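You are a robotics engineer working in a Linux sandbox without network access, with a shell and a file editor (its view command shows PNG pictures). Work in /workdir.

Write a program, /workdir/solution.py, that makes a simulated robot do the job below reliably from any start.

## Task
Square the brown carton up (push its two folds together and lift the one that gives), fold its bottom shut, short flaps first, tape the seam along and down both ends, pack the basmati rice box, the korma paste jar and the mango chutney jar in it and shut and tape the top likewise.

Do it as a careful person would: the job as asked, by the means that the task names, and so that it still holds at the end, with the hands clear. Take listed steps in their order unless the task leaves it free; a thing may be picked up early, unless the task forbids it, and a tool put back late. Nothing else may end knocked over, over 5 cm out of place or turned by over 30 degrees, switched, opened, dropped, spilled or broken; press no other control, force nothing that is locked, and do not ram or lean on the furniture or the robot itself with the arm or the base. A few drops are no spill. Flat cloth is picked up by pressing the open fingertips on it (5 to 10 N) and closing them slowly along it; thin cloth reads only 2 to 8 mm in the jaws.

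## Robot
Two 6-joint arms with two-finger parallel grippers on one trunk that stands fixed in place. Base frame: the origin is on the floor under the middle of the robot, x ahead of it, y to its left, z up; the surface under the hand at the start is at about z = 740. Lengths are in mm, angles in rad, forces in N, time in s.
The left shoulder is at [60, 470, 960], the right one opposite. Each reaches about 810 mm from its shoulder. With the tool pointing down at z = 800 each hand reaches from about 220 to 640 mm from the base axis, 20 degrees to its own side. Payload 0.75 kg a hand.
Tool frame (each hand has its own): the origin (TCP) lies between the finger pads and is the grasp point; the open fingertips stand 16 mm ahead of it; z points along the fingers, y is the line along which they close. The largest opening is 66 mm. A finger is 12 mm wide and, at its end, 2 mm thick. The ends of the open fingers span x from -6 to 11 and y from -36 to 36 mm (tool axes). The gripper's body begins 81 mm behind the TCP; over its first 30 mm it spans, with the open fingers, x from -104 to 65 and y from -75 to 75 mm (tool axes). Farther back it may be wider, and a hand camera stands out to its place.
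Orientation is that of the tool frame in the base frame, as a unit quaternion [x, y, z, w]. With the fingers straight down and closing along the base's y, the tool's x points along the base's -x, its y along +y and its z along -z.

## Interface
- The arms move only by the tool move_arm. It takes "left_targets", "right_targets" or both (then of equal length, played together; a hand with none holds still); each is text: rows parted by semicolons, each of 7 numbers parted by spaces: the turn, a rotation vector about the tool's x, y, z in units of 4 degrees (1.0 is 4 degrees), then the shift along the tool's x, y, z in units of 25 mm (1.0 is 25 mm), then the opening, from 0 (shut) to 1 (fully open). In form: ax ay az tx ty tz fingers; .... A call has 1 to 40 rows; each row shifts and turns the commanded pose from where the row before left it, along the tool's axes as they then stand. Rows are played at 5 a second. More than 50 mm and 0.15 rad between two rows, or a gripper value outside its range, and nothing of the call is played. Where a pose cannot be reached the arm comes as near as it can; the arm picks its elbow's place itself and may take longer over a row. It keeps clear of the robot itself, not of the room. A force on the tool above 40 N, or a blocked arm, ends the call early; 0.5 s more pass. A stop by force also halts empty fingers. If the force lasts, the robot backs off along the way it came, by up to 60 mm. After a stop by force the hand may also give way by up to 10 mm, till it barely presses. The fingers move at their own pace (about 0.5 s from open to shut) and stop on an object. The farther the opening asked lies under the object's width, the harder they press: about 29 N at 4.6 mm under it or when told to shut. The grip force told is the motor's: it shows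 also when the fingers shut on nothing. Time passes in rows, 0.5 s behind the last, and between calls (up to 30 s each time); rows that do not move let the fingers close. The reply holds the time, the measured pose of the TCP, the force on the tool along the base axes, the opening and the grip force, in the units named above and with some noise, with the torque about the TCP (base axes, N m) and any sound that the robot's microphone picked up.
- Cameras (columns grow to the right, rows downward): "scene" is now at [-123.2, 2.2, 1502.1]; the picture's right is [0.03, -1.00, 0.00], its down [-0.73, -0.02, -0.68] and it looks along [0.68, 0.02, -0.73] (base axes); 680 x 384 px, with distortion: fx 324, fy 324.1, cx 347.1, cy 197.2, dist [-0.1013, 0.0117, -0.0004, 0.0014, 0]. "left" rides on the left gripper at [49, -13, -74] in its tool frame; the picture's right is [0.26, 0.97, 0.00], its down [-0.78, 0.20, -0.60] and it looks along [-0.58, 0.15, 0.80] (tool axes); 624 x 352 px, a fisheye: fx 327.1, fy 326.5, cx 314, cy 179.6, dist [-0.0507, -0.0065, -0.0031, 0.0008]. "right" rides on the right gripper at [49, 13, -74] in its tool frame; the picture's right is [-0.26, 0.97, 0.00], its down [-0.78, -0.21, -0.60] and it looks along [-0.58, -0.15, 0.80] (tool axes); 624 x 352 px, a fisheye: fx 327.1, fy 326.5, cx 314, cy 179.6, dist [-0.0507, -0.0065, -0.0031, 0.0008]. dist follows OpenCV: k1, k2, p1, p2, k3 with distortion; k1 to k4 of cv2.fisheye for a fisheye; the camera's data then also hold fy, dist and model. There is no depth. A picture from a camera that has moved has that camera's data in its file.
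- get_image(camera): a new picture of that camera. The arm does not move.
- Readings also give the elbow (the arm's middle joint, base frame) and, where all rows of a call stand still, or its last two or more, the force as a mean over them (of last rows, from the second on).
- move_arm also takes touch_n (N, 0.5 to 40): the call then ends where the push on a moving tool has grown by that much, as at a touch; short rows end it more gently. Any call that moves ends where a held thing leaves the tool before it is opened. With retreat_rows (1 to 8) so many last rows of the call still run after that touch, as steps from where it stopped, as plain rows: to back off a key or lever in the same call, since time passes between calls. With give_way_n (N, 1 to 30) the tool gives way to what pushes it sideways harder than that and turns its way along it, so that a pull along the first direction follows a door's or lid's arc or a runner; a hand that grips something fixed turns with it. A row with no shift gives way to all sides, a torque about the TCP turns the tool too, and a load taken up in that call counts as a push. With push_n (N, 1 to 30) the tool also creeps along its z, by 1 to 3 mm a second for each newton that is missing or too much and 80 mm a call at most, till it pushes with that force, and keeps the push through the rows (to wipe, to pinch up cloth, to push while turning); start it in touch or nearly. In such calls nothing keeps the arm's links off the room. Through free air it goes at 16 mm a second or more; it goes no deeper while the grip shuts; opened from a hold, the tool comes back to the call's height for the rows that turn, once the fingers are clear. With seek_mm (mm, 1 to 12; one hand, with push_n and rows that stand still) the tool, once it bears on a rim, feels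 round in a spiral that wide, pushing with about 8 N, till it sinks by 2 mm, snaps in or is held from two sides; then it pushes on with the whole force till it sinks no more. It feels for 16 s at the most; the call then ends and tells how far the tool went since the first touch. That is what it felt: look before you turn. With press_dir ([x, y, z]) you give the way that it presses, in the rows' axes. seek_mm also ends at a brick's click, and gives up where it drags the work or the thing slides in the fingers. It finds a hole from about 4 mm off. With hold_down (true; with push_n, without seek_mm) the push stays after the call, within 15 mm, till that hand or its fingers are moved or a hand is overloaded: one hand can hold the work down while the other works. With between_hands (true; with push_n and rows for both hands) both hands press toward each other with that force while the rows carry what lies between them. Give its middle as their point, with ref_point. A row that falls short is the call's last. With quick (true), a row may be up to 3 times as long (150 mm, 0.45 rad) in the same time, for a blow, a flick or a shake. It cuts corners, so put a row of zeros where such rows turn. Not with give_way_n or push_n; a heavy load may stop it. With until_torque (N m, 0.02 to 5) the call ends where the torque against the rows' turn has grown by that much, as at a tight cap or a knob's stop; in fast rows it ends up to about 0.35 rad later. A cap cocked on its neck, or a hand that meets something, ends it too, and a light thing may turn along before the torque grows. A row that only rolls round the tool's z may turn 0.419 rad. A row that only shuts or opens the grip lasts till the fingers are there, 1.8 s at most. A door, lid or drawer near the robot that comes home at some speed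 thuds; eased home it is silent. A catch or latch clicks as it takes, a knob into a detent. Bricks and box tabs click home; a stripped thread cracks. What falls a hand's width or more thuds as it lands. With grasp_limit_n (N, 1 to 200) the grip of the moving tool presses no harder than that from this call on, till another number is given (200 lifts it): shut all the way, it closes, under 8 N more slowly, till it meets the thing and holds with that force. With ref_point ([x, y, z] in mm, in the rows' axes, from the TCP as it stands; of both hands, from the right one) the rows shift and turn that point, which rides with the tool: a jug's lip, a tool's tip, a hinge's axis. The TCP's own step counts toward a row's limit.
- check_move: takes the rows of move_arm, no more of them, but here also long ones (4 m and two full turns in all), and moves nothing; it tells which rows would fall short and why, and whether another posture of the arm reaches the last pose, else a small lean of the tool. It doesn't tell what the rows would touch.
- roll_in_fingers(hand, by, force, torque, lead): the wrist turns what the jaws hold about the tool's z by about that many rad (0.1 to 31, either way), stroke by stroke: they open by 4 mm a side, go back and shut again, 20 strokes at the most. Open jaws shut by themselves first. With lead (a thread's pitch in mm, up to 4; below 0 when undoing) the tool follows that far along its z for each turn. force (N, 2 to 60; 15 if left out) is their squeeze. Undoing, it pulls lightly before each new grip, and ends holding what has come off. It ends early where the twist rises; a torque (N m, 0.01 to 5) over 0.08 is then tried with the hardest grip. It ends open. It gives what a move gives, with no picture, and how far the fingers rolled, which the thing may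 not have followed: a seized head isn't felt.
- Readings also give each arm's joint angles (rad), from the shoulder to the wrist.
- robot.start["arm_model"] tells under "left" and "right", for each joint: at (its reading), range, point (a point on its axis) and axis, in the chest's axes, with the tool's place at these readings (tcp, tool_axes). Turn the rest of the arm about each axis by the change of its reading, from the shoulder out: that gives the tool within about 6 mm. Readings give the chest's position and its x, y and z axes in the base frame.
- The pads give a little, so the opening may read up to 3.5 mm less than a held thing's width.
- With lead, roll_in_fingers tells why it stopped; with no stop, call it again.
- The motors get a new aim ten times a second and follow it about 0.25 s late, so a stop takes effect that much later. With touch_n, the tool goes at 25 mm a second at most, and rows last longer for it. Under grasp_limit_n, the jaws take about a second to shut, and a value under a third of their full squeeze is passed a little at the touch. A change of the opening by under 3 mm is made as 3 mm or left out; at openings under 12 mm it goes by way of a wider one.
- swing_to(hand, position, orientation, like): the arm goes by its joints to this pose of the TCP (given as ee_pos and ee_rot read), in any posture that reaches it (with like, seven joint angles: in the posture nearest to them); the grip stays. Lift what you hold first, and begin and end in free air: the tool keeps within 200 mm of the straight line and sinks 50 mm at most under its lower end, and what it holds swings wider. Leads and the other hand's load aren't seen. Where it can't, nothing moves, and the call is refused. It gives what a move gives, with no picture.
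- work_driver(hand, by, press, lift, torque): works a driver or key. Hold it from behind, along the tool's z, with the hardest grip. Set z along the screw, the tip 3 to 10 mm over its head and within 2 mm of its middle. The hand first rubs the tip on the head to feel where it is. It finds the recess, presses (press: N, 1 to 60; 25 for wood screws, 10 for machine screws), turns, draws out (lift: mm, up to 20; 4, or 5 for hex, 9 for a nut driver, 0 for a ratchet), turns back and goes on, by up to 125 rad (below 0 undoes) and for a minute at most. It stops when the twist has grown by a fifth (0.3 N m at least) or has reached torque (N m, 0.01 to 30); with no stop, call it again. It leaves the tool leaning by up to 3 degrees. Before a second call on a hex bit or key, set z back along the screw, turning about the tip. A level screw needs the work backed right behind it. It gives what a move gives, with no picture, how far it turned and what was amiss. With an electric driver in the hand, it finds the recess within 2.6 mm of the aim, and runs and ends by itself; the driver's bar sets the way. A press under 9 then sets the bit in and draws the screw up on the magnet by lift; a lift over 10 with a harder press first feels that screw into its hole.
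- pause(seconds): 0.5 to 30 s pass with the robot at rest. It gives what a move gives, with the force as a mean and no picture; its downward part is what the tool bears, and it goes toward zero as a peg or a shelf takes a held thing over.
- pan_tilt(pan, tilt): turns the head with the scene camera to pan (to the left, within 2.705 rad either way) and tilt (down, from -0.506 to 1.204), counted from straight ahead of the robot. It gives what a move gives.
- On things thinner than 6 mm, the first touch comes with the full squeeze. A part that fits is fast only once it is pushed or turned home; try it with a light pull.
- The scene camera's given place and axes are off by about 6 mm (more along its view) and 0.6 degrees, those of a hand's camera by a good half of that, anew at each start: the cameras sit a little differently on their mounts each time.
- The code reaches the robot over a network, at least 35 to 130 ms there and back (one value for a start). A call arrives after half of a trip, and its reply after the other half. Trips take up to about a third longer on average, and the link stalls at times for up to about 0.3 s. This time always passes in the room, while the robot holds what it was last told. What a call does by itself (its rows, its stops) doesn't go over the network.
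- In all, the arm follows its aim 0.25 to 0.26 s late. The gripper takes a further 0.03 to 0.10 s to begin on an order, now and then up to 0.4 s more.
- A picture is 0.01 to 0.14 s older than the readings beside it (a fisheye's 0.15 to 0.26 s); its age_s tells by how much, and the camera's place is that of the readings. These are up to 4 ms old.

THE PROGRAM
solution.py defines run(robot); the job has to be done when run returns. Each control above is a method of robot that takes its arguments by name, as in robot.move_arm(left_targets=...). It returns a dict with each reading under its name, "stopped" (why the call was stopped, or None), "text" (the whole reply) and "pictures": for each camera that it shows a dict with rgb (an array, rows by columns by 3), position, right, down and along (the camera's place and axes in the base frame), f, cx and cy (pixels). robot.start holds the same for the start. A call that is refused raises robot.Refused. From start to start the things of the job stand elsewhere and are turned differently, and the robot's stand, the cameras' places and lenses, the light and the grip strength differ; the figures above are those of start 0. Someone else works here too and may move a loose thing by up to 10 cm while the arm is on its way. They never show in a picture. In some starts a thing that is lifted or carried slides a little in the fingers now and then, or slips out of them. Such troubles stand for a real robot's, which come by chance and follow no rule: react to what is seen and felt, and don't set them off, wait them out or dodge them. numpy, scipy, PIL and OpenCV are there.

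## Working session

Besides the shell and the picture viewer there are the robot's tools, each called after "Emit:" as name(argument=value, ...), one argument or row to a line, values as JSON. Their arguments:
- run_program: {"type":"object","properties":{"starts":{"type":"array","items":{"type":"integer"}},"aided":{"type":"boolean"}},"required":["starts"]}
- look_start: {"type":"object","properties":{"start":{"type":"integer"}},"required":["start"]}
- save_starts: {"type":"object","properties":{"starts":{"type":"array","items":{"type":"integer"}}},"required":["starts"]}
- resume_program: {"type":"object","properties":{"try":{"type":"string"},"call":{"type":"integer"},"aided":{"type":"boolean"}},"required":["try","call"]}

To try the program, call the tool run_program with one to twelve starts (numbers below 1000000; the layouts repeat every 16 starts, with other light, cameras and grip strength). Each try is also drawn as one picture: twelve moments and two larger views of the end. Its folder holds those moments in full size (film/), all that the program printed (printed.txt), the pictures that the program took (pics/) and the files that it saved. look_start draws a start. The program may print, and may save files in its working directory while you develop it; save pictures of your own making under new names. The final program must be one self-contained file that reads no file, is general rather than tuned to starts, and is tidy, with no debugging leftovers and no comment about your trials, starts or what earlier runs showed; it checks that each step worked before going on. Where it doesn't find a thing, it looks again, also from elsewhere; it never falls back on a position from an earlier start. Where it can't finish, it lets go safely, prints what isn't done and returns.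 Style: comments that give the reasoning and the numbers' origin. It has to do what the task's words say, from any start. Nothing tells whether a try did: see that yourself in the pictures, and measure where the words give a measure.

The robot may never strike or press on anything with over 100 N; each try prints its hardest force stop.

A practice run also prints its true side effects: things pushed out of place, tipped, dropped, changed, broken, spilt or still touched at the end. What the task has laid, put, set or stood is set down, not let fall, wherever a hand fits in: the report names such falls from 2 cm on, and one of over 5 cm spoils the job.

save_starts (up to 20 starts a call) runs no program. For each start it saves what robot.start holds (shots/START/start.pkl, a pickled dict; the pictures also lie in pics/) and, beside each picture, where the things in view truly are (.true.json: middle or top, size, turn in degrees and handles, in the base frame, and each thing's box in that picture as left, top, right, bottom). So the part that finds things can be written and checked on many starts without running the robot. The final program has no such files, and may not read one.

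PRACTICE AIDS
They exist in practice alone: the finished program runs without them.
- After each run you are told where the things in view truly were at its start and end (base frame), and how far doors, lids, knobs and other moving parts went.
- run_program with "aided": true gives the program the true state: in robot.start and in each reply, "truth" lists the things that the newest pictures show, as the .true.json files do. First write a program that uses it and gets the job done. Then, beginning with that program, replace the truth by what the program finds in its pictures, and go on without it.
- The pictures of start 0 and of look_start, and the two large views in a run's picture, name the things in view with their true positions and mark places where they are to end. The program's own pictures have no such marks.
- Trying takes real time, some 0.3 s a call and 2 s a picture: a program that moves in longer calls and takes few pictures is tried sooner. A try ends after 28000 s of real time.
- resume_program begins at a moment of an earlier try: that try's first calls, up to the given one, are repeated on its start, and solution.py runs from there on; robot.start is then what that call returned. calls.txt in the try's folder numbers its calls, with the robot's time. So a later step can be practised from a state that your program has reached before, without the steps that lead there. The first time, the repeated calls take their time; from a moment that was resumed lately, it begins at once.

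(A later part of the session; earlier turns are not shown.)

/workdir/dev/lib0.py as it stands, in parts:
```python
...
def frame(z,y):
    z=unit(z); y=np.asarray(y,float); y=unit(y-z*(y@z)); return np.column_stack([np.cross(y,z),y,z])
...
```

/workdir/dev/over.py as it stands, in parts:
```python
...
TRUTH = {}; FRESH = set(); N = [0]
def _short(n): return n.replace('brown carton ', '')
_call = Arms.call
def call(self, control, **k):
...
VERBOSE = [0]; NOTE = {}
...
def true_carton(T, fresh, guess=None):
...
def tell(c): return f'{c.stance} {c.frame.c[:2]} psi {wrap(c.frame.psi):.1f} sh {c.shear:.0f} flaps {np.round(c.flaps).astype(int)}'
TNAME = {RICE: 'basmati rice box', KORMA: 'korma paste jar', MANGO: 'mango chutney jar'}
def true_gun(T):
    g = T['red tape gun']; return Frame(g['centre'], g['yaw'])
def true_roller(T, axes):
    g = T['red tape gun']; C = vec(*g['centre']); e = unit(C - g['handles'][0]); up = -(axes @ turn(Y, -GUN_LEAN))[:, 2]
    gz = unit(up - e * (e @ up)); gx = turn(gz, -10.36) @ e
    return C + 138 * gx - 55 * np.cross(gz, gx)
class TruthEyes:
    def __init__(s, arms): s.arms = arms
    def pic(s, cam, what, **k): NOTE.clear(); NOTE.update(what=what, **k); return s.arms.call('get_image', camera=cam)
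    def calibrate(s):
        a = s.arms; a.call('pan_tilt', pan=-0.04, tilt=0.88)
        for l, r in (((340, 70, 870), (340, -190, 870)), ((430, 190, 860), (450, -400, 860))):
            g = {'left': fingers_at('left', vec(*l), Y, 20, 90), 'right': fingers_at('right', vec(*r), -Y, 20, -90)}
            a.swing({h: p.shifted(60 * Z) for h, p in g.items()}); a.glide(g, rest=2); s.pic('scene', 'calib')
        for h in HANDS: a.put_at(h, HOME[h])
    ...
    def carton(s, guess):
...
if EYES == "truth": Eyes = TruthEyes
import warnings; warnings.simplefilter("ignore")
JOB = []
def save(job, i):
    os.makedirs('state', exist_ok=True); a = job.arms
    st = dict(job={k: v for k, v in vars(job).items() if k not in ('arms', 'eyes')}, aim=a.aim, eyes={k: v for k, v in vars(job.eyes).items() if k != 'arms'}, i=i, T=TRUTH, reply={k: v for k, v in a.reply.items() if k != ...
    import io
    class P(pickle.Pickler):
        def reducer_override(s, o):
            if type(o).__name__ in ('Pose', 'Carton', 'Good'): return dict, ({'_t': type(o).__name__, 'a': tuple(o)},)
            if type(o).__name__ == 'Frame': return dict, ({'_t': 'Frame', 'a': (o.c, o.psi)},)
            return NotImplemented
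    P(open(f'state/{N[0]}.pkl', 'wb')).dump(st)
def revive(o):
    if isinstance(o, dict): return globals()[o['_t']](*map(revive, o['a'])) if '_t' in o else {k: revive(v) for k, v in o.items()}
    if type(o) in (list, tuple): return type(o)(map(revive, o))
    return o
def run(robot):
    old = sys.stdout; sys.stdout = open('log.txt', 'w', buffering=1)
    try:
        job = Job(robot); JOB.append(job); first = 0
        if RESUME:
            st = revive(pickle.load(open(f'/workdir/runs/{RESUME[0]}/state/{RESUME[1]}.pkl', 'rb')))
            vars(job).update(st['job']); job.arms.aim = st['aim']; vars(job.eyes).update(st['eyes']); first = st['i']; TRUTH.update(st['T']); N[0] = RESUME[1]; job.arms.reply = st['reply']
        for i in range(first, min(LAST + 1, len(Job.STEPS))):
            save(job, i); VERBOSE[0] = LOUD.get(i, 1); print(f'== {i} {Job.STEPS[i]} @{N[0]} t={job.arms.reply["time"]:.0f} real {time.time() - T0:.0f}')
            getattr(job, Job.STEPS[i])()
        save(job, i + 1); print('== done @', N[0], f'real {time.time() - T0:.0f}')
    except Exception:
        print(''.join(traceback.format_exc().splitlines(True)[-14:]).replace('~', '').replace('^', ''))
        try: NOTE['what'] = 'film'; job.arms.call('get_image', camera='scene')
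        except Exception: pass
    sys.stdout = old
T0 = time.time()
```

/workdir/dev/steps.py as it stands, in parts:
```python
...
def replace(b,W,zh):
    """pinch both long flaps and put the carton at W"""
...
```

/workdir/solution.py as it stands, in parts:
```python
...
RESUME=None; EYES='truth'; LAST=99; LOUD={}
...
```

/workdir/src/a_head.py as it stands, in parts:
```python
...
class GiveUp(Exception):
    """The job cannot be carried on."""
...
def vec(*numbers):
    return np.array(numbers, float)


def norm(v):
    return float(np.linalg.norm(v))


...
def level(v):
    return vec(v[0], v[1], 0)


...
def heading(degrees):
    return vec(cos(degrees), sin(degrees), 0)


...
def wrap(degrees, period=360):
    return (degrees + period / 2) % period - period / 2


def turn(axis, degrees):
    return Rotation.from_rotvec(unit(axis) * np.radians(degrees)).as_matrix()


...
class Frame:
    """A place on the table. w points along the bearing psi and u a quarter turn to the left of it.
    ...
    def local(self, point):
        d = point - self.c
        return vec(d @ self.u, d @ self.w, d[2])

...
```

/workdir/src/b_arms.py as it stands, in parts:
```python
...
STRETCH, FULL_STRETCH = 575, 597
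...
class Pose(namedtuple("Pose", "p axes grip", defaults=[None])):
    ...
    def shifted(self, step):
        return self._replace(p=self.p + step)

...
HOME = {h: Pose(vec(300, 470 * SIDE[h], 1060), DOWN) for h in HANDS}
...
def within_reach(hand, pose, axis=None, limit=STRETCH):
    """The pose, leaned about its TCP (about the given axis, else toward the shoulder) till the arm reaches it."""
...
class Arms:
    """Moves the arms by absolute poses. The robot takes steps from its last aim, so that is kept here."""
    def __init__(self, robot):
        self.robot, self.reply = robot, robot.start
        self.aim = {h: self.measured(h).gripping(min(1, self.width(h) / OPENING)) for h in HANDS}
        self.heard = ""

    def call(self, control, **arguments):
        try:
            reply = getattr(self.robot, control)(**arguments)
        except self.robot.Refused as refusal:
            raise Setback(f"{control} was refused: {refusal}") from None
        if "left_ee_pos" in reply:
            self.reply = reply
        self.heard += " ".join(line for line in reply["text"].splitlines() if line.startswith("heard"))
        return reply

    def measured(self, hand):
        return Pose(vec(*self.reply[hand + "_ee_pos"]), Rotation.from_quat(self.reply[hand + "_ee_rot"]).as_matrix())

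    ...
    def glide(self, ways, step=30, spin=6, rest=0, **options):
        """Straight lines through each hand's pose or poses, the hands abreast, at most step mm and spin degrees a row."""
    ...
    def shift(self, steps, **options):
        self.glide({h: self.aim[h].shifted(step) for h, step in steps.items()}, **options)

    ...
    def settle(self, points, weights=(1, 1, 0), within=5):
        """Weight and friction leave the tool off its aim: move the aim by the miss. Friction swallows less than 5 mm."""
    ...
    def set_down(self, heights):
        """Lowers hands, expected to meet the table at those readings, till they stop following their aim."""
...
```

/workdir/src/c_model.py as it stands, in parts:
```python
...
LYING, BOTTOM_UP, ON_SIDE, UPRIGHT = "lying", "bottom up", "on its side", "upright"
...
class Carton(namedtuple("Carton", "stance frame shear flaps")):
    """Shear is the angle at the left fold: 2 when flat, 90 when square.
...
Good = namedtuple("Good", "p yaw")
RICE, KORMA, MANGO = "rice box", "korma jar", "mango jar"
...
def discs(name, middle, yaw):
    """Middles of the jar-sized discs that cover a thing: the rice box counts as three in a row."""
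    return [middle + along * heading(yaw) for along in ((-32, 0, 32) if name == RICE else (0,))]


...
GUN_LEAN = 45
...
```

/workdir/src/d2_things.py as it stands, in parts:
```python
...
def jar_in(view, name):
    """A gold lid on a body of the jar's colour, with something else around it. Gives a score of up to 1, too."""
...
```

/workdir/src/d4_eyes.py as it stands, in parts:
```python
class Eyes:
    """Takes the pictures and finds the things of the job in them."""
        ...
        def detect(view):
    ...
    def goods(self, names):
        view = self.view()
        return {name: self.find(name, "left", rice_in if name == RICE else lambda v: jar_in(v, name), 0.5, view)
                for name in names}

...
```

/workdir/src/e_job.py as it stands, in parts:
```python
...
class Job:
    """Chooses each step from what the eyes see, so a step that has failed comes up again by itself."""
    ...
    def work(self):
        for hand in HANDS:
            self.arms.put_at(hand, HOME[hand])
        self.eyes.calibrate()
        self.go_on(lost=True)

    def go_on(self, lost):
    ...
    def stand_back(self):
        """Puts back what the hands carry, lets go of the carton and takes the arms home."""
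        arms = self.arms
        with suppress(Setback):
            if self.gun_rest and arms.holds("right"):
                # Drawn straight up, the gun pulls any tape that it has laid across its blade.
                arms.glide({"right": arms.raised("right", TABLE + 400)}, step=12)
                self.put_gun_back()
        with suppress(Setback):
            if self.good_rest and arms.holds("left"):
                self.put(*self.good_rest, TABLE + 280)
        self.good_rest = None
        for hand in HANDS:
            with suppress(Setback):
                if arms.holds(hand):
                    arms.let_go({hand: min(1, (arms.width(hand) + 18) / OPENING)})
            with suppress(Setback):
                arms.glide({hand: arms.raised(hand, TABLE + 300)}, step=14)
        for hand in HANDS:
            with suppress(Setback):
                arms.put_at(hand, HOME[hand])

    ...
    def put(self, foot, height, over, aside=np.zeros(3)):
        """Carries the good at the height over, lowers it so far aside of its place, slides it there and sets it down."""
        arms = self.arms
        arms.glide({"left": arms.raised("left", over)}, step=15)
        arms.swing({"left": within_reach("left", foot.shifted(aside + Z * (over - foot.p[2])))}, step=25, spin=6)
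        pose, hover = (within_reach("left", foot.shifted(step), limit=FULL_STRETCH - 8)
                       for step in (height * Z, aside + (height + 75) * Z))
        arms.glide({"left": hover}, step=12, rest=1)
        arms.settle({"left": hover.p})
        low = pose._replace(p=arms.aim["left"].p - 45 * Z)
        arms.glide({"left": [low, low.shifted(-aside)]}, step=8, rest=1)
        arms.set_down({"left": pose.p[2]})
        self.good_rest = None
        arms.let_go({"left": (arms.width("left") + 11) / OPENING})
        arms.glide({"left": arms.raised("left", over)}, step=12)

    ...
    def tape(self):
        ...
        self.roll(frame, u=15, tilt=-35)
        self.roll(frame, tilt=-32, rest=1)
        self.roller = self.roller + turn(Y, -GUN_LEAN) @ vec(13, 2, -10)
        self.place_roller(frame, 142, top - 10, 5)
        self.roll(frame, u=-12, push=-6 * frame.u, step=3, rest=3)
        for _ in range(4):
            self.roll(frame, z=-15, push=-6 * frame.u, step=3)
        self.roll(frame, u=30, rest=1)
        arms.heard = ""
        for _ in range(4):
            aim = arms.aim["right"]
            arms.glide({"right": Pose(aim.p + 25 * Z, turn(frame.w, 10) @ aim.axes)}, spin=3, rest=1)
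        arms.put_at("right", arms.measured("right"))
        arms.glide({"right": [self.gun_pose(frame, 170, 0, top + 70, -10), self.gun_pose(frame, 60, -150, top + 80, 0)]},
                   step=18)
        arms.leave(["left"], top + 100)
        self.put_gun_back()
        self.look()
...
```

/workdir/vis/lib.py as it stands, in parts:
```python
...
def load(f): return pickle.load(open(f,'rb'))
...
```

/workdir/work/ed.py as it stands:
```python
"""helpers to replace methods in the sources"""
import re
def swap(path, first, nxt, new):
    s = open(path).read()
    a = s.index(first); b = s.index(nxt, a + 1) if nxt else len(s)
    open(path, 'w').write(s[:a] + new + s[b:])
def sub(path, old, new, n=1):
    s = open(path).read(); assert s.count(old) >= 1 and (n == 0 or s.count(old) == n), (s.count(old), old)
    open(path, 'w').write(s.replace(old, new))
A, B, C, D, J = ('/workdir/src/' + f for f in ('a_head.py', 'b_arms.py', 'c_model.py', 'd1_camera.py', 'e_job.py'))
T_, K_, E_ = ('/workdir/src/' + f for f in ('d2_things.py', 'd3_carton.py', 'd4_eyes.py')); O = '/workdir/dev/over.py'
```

```bash
cd /workdir && cp dev/over.py bak/over_old.py && python3 - <<'EOF'
exec(open('/workdir/work/ed.py').read())
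swap(O,"class TruthEyes:","import warnings",'''def after(cls, name, report, what=None):
    old = getattr(cls, name)
    def new(s, *a, **k):
        NOTE.clear(); NOTE.update(what=what or name, args=plain(a)); t = time.process_time()
        r = old(s, *a, **k)
        try: print(f'   [{N[0]}] {name} {time.process_time() - t:.1f}s:', report(r, *a, **k))
        except Exception as x: print(f'   [{N[0]}] {name}: (no report: {x!r})')
        return r
    new.__name__ = name; setattr(cls, name, new)
def plain(o):
    if type(o).__name__ in ('Pose', 'Carton', 'Good'): return {'_t': type(o).__name__, 'a': plain(tuple(o))}
    if isinstance(o, Frame): return {'_t': 'Frame', 'a': (o.c, o.psi)}
    if type(o) in (list, tuple): return type(o)(map(plain, o))
    if type(o) is dict: return {k: plain(v) for k, v in o.items()}
    return o
def r_carton(c, guess, *a):
    t = true_carton(TRUTH, FRESH, guess) if TRUTH else None
    if t is None: return tell(c)
    pickle.dump((t.stance, t.frame.c, t.frame.psi, t.shear, t.flaps, NOTE['tilt'], NOTE['z']), open(f'p/{N[0]:03d}.true', 'wb'))
    d = t.frame.local(c.frame.c)[:2]; dpsi = wrap(c.frame.psi - t.frame.psi); bad = norm(d) > 12 or abs(dpsi) > 4 or abs(c.shear - t.shear) > 8 or c.stance != t.stance
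    return f"{tell(c)} | err {d} {dpsi:.1f} true {t.stance if t.stance != c.stance else ''} sh {t.shear:.0f} {np.round(t.flaps).astype(int)} tilt {NOTE['tilt']:.0f}" + (' EYE-OFF' if bad else '')
def r_good(n, g):
    t = TRUTH.get(TNAME[n]); return f'{n[0]} {g.p} {g.yaw:.0f}' + (f" err {(g.p - t['centre'])[:2]} {wrap(g.yaw - t['yaw'], 180) if n == RICE else 0:.0f} z {t['centre'][2]:.0f} tilt {t.get('tilt')}" if t else '')
def r_gun(g, *a):
    t = true_gun(TRUTH) if 'red tape gun' in TRUTH else None
    return f'{g.c[:2]} {g.psi:.0f}' + (f' err {(g.c - t.c)[:2]} {wrap(g.psi - t.psi):.0f}' if t else '')
def r_roller(r, guess, *a):
    m = JOB[0].arms.measured('right'); G = turn(Y, GUN_LEAN); f = JOB[0].carton.frame
    return f'{G @ r} guess {G @ guess} at {f.local(m.p + m.axes @ r)}' + (f' true {f.local(true_roller(TRUTH, m.axes))}' if 'red tape gun' in FRESH else '')
after(Eyes, 'calibrate', lambda r: np.degrees(Rotation.from_matrix(JOB[0].eyes.mend).as_rotvec()).round(2).tolist(), 'calib')
after(Eyes, 'carton', r_carton); after(Eyes, 'carton_by_hands', r_carton)
after(Eyes, 'goods', lambda r, names: ' | '.join(r_good(n, g) for n, g in r.items()))
after(Eyes, 'good_under_hand', lambda r, n, g: r_good(n, r), 'good'); after(Eyes, 'room', lambda *a: '')
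after(Eyes, 'gun', r_gun); after(Eyes, 'gun_under_hand', r_gun, 'gun hover'); after(Eyes, 'roller', r_roller); after(Eyes, 'tape_on', lambda r, c: r)
_find = Eyes.find
def find(s, what, hand, detect, least, view=None):
    def told(v):
        r = detect(v); print(f'      {what} score {r[0]:.2f}' + (' LOW' if r[0] < least else '')); return r
    return _find(s, what, hand, told, least, view)
Eyes.find = find
''')
swap(O,"def save(job, i):","def revive",'''def save(job):
    os.makedirs('state', exist_ok=True); a = job.arms
    pickle.dump(plain(dict(job={k: v for k, v in vars(job).items() if k not in ('arms', 'eyes')}, aim=a.aim, mend=job.eyes.mend, i=STEP[0], T=TRUTH,
                           reply={k: v for k, v in a.reply.items() if k != 'pictures'})), open(f'state/{N[0]}.pkl', 'wb')); STEP[1] = N[0]
STEP = [0, 0]
class Enough(Exception): pass
_to_do, _count, _back = Job.to_do, Job.count, Job.stand_back
def to_do(s): save(s); print(f'-- @{N[0]}'); return _to_do(s)
def count(s, name):
    if name != 'setback':
        STEP[0] += 1
        if name == STOP or STEP[0] > LAST: raise Enough
        VERBOSE[0] = LOUD.get(name, 1); print(f'== {STEP[0]} {name} @{STEP[1]} t={s.arms.reply["time"]:.0f} real {time.time() - T0:.0f}')
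    elif s.tries[name] >= PATIENCE: raise GiveUp('patience')
    return _count(s, name)
def where(): return ' < '.join(f'{f.name}:{f.lineno}' for f in traceback.extract_tb(sys.exc_info()[2])[::-1] if f.name not in ('new', 'call', 'go_on', 'work', 'run', 'find'))
def stand_back(s):
    print(f'!! [{N[0]}] {sys.exc_info()[1]} :: {where()}')
    NOTE.clear(); NOTE['what'] = 'film'; s.arms.call('get_image', camera='scene'); _back(s)
Job.to_do, Job.count, Job.stand_back = to_do, count, stand_back
''')
swap(O,"def run(robot):","T0 = time.time()",'''def run(robot):
    old = sys.stdout; sys.stdout = open('log.txt', 'w', buffering=1)
    job = Job(robot); JOB.append(job)
    try:
        if RESUME:
            st = revive(pickle.load(open(f'/workdir/runs/{RESUME[0]}/state/{RESUME[1]}.pkl', 'rb')))
            vars(job).update(st['job']); job.arms.aim = st['aim']; job.eyes.mend = st['mend']; STEP[0] = st['i']; TRUTH.update(st['T']); N[0] = RESUME[1]; job.arms.reply = st['reply']
            job.tries['setback'] = 0; job.go_on(lost=True)
        else: job.work()
        print('== done @', N[0], f'real {time.time() - T0:.0f}')
    except Enough: print('== enough @', N[0])
    except Exception as x:
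        print(f'!! END [{N[0]}] {x!r} :: {where()}')
        try: NOTE['what'] = 'film'; job.arms.call('get_image', camera='scene')
        except Exception: pass
    sys.stdout = old
''')
sub('/workdir/bld','''loud={int(k):int(v) for''','''loud={k:int(v) for''')
sub('/workdir/bld','''EYES={a.get('eyes','truth')!r};''','''STOP={a.get('stop')!r}; PATIENCE={int(a.get('patience',3))};''')
sub('/workdir/bld','[eyes=truth] [last=N] [loud=i:level,...]','[stop=step] [patience=N] [last=N] [loud=step:level,...]')
# unused sound log
sub(B,'''        self.heard = ""\n''','')
sub(B,'''        self.heard += " ".join(line for line in reply["text"].splitlines() if line.startswith("heard"))\n''','')
sub(J,'''        arms.heard = ""\n''','')
sub(E_,'''lambda v: jar_in(v, name), 0.5, view)''','''lambda v: jar_in(v, name), 0.5, view)''')
EOF
cat > st <<'EOF'
#!/bin/bash
# st [run] : steps and failures of each start
n=${1:-$(ls /workdir/runs | sort | tail -1 | cut -c1-3)}
for d in $(ls -d /workdir/runs/${n}_* | sort -V); do echo "## $(basename $d) $(grep '^== ' $d/log.txt | awk '{printf "%s ", substr($2,1,1)~/[0-9]/ ? $2 ":" $3 : $2}' | sed 's/fold_//g; s/_bottom/_b/g; s/make_room/room/g')"; grep "thud\|^!!\|LOW$2" $d/log.txt | cut -c1-${W:-190}; done
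EOF
cat > work/dry2.py <<'EOF'
"""kinematic dry run of the final solution: no physics, the eyes see what is expected"""
import sys,pickle,glob,json,os,numpy as np,traceback
exec(''.join(open(f).read() for f in sorted(glob.glob('/workdir/src/*.py'))))
TNAME = {RICE: 'basmati rice box', KORMA: 'korma paste jar', MANGO: 'mango chutney jar'}
def dry(n):
    start=pickle.load(open(f'/workdir/shots/{n}/start.pkl','rb')); T={}
    for f in glob.glob(f'/workdir/shots/{n}/pics/*.true.json'):
        for t in json.load(open(f))['things']: T[t['name'].replace('brown carton ','')]=t
    class R: pass
    r=R(); r.start=start
    Arms.call=lambda s,c,**k:dict(stopped=None,text='')
    Arms.measured=lambda s,h:s.aim[h]._replace(grip=None) if hasattr(s,'aim') else HOME[h]
    Arms.set_down=lambda s,H:s.shift({h:Z*(z-4-s.aim[h].p[2]) for h,z in H.items()})
    Arms.width=lambda s,h:45 if h=='left' else 22
    job=Job(r); e=job.eyes; t=T['inside']; flat=Carton(LYING,Frame(vec(*t['top'])+45*heading(t['yaw']+90),t['yaw']+90),2,(0,)*8)
    job.carton=job.expected=flat; e.calibrate=lambda:0
    e.carton=lambda x,b,l:x; e.carton_by_hands=lambda g,mm=0:g; e.good_under_hand=lambda n,g:g; e.roller=lambda g,*a:g; e.gun_under_hand=lambda g:g; e.tape_on=lambda c:(1,50,50)
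    e.gun=lambda:Frame(flat.frame.c+vec(5,-410,0),10); g0={k:Good(level(T[v]['centre']),T[v]['yaw']) for k,v in TNAME.items()}; e.goods=lambda names:{k:g0[k] for k in names}
    def room(name,good):
        D=[d for k,g in g0.items() if k!=name for d in discs(k,g.p,g.yaw)]
        return lambda P:np.min([np.linalg.norm(P-c,axis=1)-27 for c in D],0)
    e.room=room; pk=job.parking; out=[]
    def parking(nm,room):
        r=g0[nm]=pk(nm,room); return r
    job.parking=parking; cnt=job.count
    def count(name): out.append(name[:7]); cnt(name)
    job.count=count
    def back(): print(n,' < '.join(f'{f.name}:{f.lineno}' for f in traceback.extract_tb(sys.exc_info()[2])[::-1])); raise GiveUp
    job.stand_back=back
    try: job.work()
    except GiveUp as x: print('giveup',x)
    print(n,*out)
for n in (map(int,sys.argv[1:]) if sys.argv[1:] else range(16)): dry(n)
EOF
./bld && python3 work/dry2.py 2>&1 | cut -c1-220
```

```text
pack: the left arm cannot follow its way to [308. -72. 834.]
0 play:249 < glide:281 < put:1196 < pack:1265 < go_on:1118
giveup 
0 make_ro make_ro make_ro fetch make_ro fetch open_up stand_u fold_sh fold_lo tape tip_ove set_upr splay pack pack setback
pack: the left arm cannot follow its way to [308. -72. 834.]
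1 play:249 < glide:281 < put:1196 < pack:1265 < go_on:1118
giveup 
1 make_ro make_ro make_ro fetch fetch open_up stand_u fold_sh fold_lo tape tip_ove set_upr splay pack pack setback
pack: the left arm cannot follow its way to [308. -72. 834.]
2 play:249 < glide:281 < put:1196 < pack:1265 < go_on:1118
giveup 
2 make_ro make_ro make_ro fetch make_ro fetch open_up stand_u fold_sh fold_lo tape tip_ove set_upr splay pack pack setback
pack: the left arm cannot follow its way to [308. -72. 834.]
3 play:249 < glide:281 < put:1196 < pack:1265 < go_on:1118
giveup 
3 make_ro make_ro fetch open_up stand_u fold_sh fold_lo tape tip_ove set_upr splay pack pack setback
pack: the left arm cannot follow its way to [308. -72. 834.]
4 play:249 < glide:281 < put:1196 < pack:1265 < go_on:1118
giveup 
4 make_ro make_ro fetch open_up stand_u fold_sh fold_lo tape tip_ove set_upr splay pack pack setback
pack: the left arm cannot follow its way to [308. -72. 834.]
5 play:249 < glide:281 < put:1196 < pack:1265 < go_on:1118
giveup 
5 make_ro make_ro make_ro fetch fetch open_up stand_u fold_sh fold_lo tape tip_ove set_upr splay pack pack setback
pack: the left arm cannot follow its way to [308. -72. 834.]
6 play:249 < glide:281 < put:1196 < pack:1265 < go_on:1118
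giveup 
6 make_ro make_ro fetch open_up stand_u fold_sh fold_lo tape tip_ove set_upr splay pack pack setback
pack: the left arm cannot follow its way to [308. -72. 834.]
7 play:249 < glide:281 < put:1196 < pack:1265 < go_on:1118
giveup 
7 make_ro make_ro make_ro fetch open_up stand_u fold_sh fold_lo tape tip_ove set_upr splay pack pack setback
pack: the left arm cannot follow its way to [308. -72. 834.]
8 play:249 < glide:281 < put:1196 < pack:1265 < go_on:1118
giveup 
8 make_ro make_ro make_ro fetch fetch open_up stand_u fold_sh fold_lo tape tip_ove set_upr splay pack pack setback
pack: the left arm cannot follow its way to [308. -72. 834.]
9 play:249 < glide:281 < put:1196 < pack:1265 < go_on:1118
giveup 
9 make_ro make_ro fetch fetch open_up stand_u fold_sh fold_lo tape tip_ove set_upr splay pack pack setback
pack: the left arm cannot follow its way to [308. -72. 834.]
10 play:249 < glide:281 < put:1196 < pack:1265 < go_on:1118
giveup 
10 make_ro fetch open_up stand_u fold_sh fold_lo tape tip_ove set_upr splay pack pack setback
pack: the left arm cannot follow its way to [308. -72. 834.]
11 play:249 < glide:281 < put:1196 < pack:1265 < go_on:1118
giveup 
11 make_ro make_ro fetch open_up stand_u fold_sh fold_lo tape tip_ove set_upr splay pack pack setback
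pack: the left arm cannot follow its way to [308. -72. 834.]
12 play:249 < glide:281 < put:1196 < pack:1265 < go_on:1118
giveup 
12 make_ro make_ro fetch open_up stand_u fold_sh fold_lo tape tip_ove set_upr splay pack pack setback
pack: the left arm cannot follow its way to [308. -72. 834.]
13 play:249 < glide:281 < put:1196 < pack:1265 < go_on:1118
giveup 
13 make_ro fetch open_up stand_u fold_sh fold_lo tape tip_ove set_upr splay pack pack setback
pack: the left arm cannot follow its way to [308. -72. 834.]
14 play:249 < glide:281 < put:1196 < pack:1265 < go_on:1118
giveup 
14 make_ro make_ro make_ro fetch open_up stand_u fold_sh fold_lo tape tip_ove set_upr splay pack pack setback
pack: the left arm cannot follow its way to [308. -72. 834.]
15 play:249 < glide:281 < put:1196 < pack:1265 < go_on:1118
giveup 
15 make_ro make_ro make_ro fetch open_up stand_u fold_sh fold_lo tape tip_ove set_upr splay pack pack setback
```

```bash
cd /workdir && python3 - <<'EOF'
exec(open('/workdir/work/ed.py').read())
swap(J,'''        pose, hover = (within_reach("left", foot.shifted(step), limit=FULL_STRETCH - 8)''','''        self.good_rest = None
        arms.let_go''','''
        def above(step):
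            return within_reach("left", foot.shifted(step + height * Z), limit=FULL_STRETCH - 8)

        hover = above(aside + 75 * Z)
        arms.glide({"left": hover}, step=12, rest=1)
        arms.settle({"left": hover.p})
        low = arms.aim["left"].p - hover.p + 30 * Z
        arms.glide({"left": [above(low + aside), above(low)]}, step=8, rest=1)
        arms.set_down({"left": foot.p[2] + height})
''')
EOF
./bld && python3 work/dry2.py 0 3 9 14 2>&1 | cut -c1-220
```

```text
0 make_ro make_ro make_ro fetch make_ro fetch open_up stand_u fold_sh fold_lo tape tip_ove set_upr splay pack pack pack fold_to tape
3 make_ro make_ro fetch open_up stand_u fold_sh fold_lo tape tip_ove set_upr splay pack pack pack fold_to tape
9 make_ro make_ro fetch fetch open_up stand_u fold_sh fold_lo tape tip_ove set_upr splay pack pack pack fold_to tape
14 make_ro make_ro make_ro fetch open_up stand_u fold_sh fold_lo tape tip_ove set_upr splay pack pack pack fold_to tape
```

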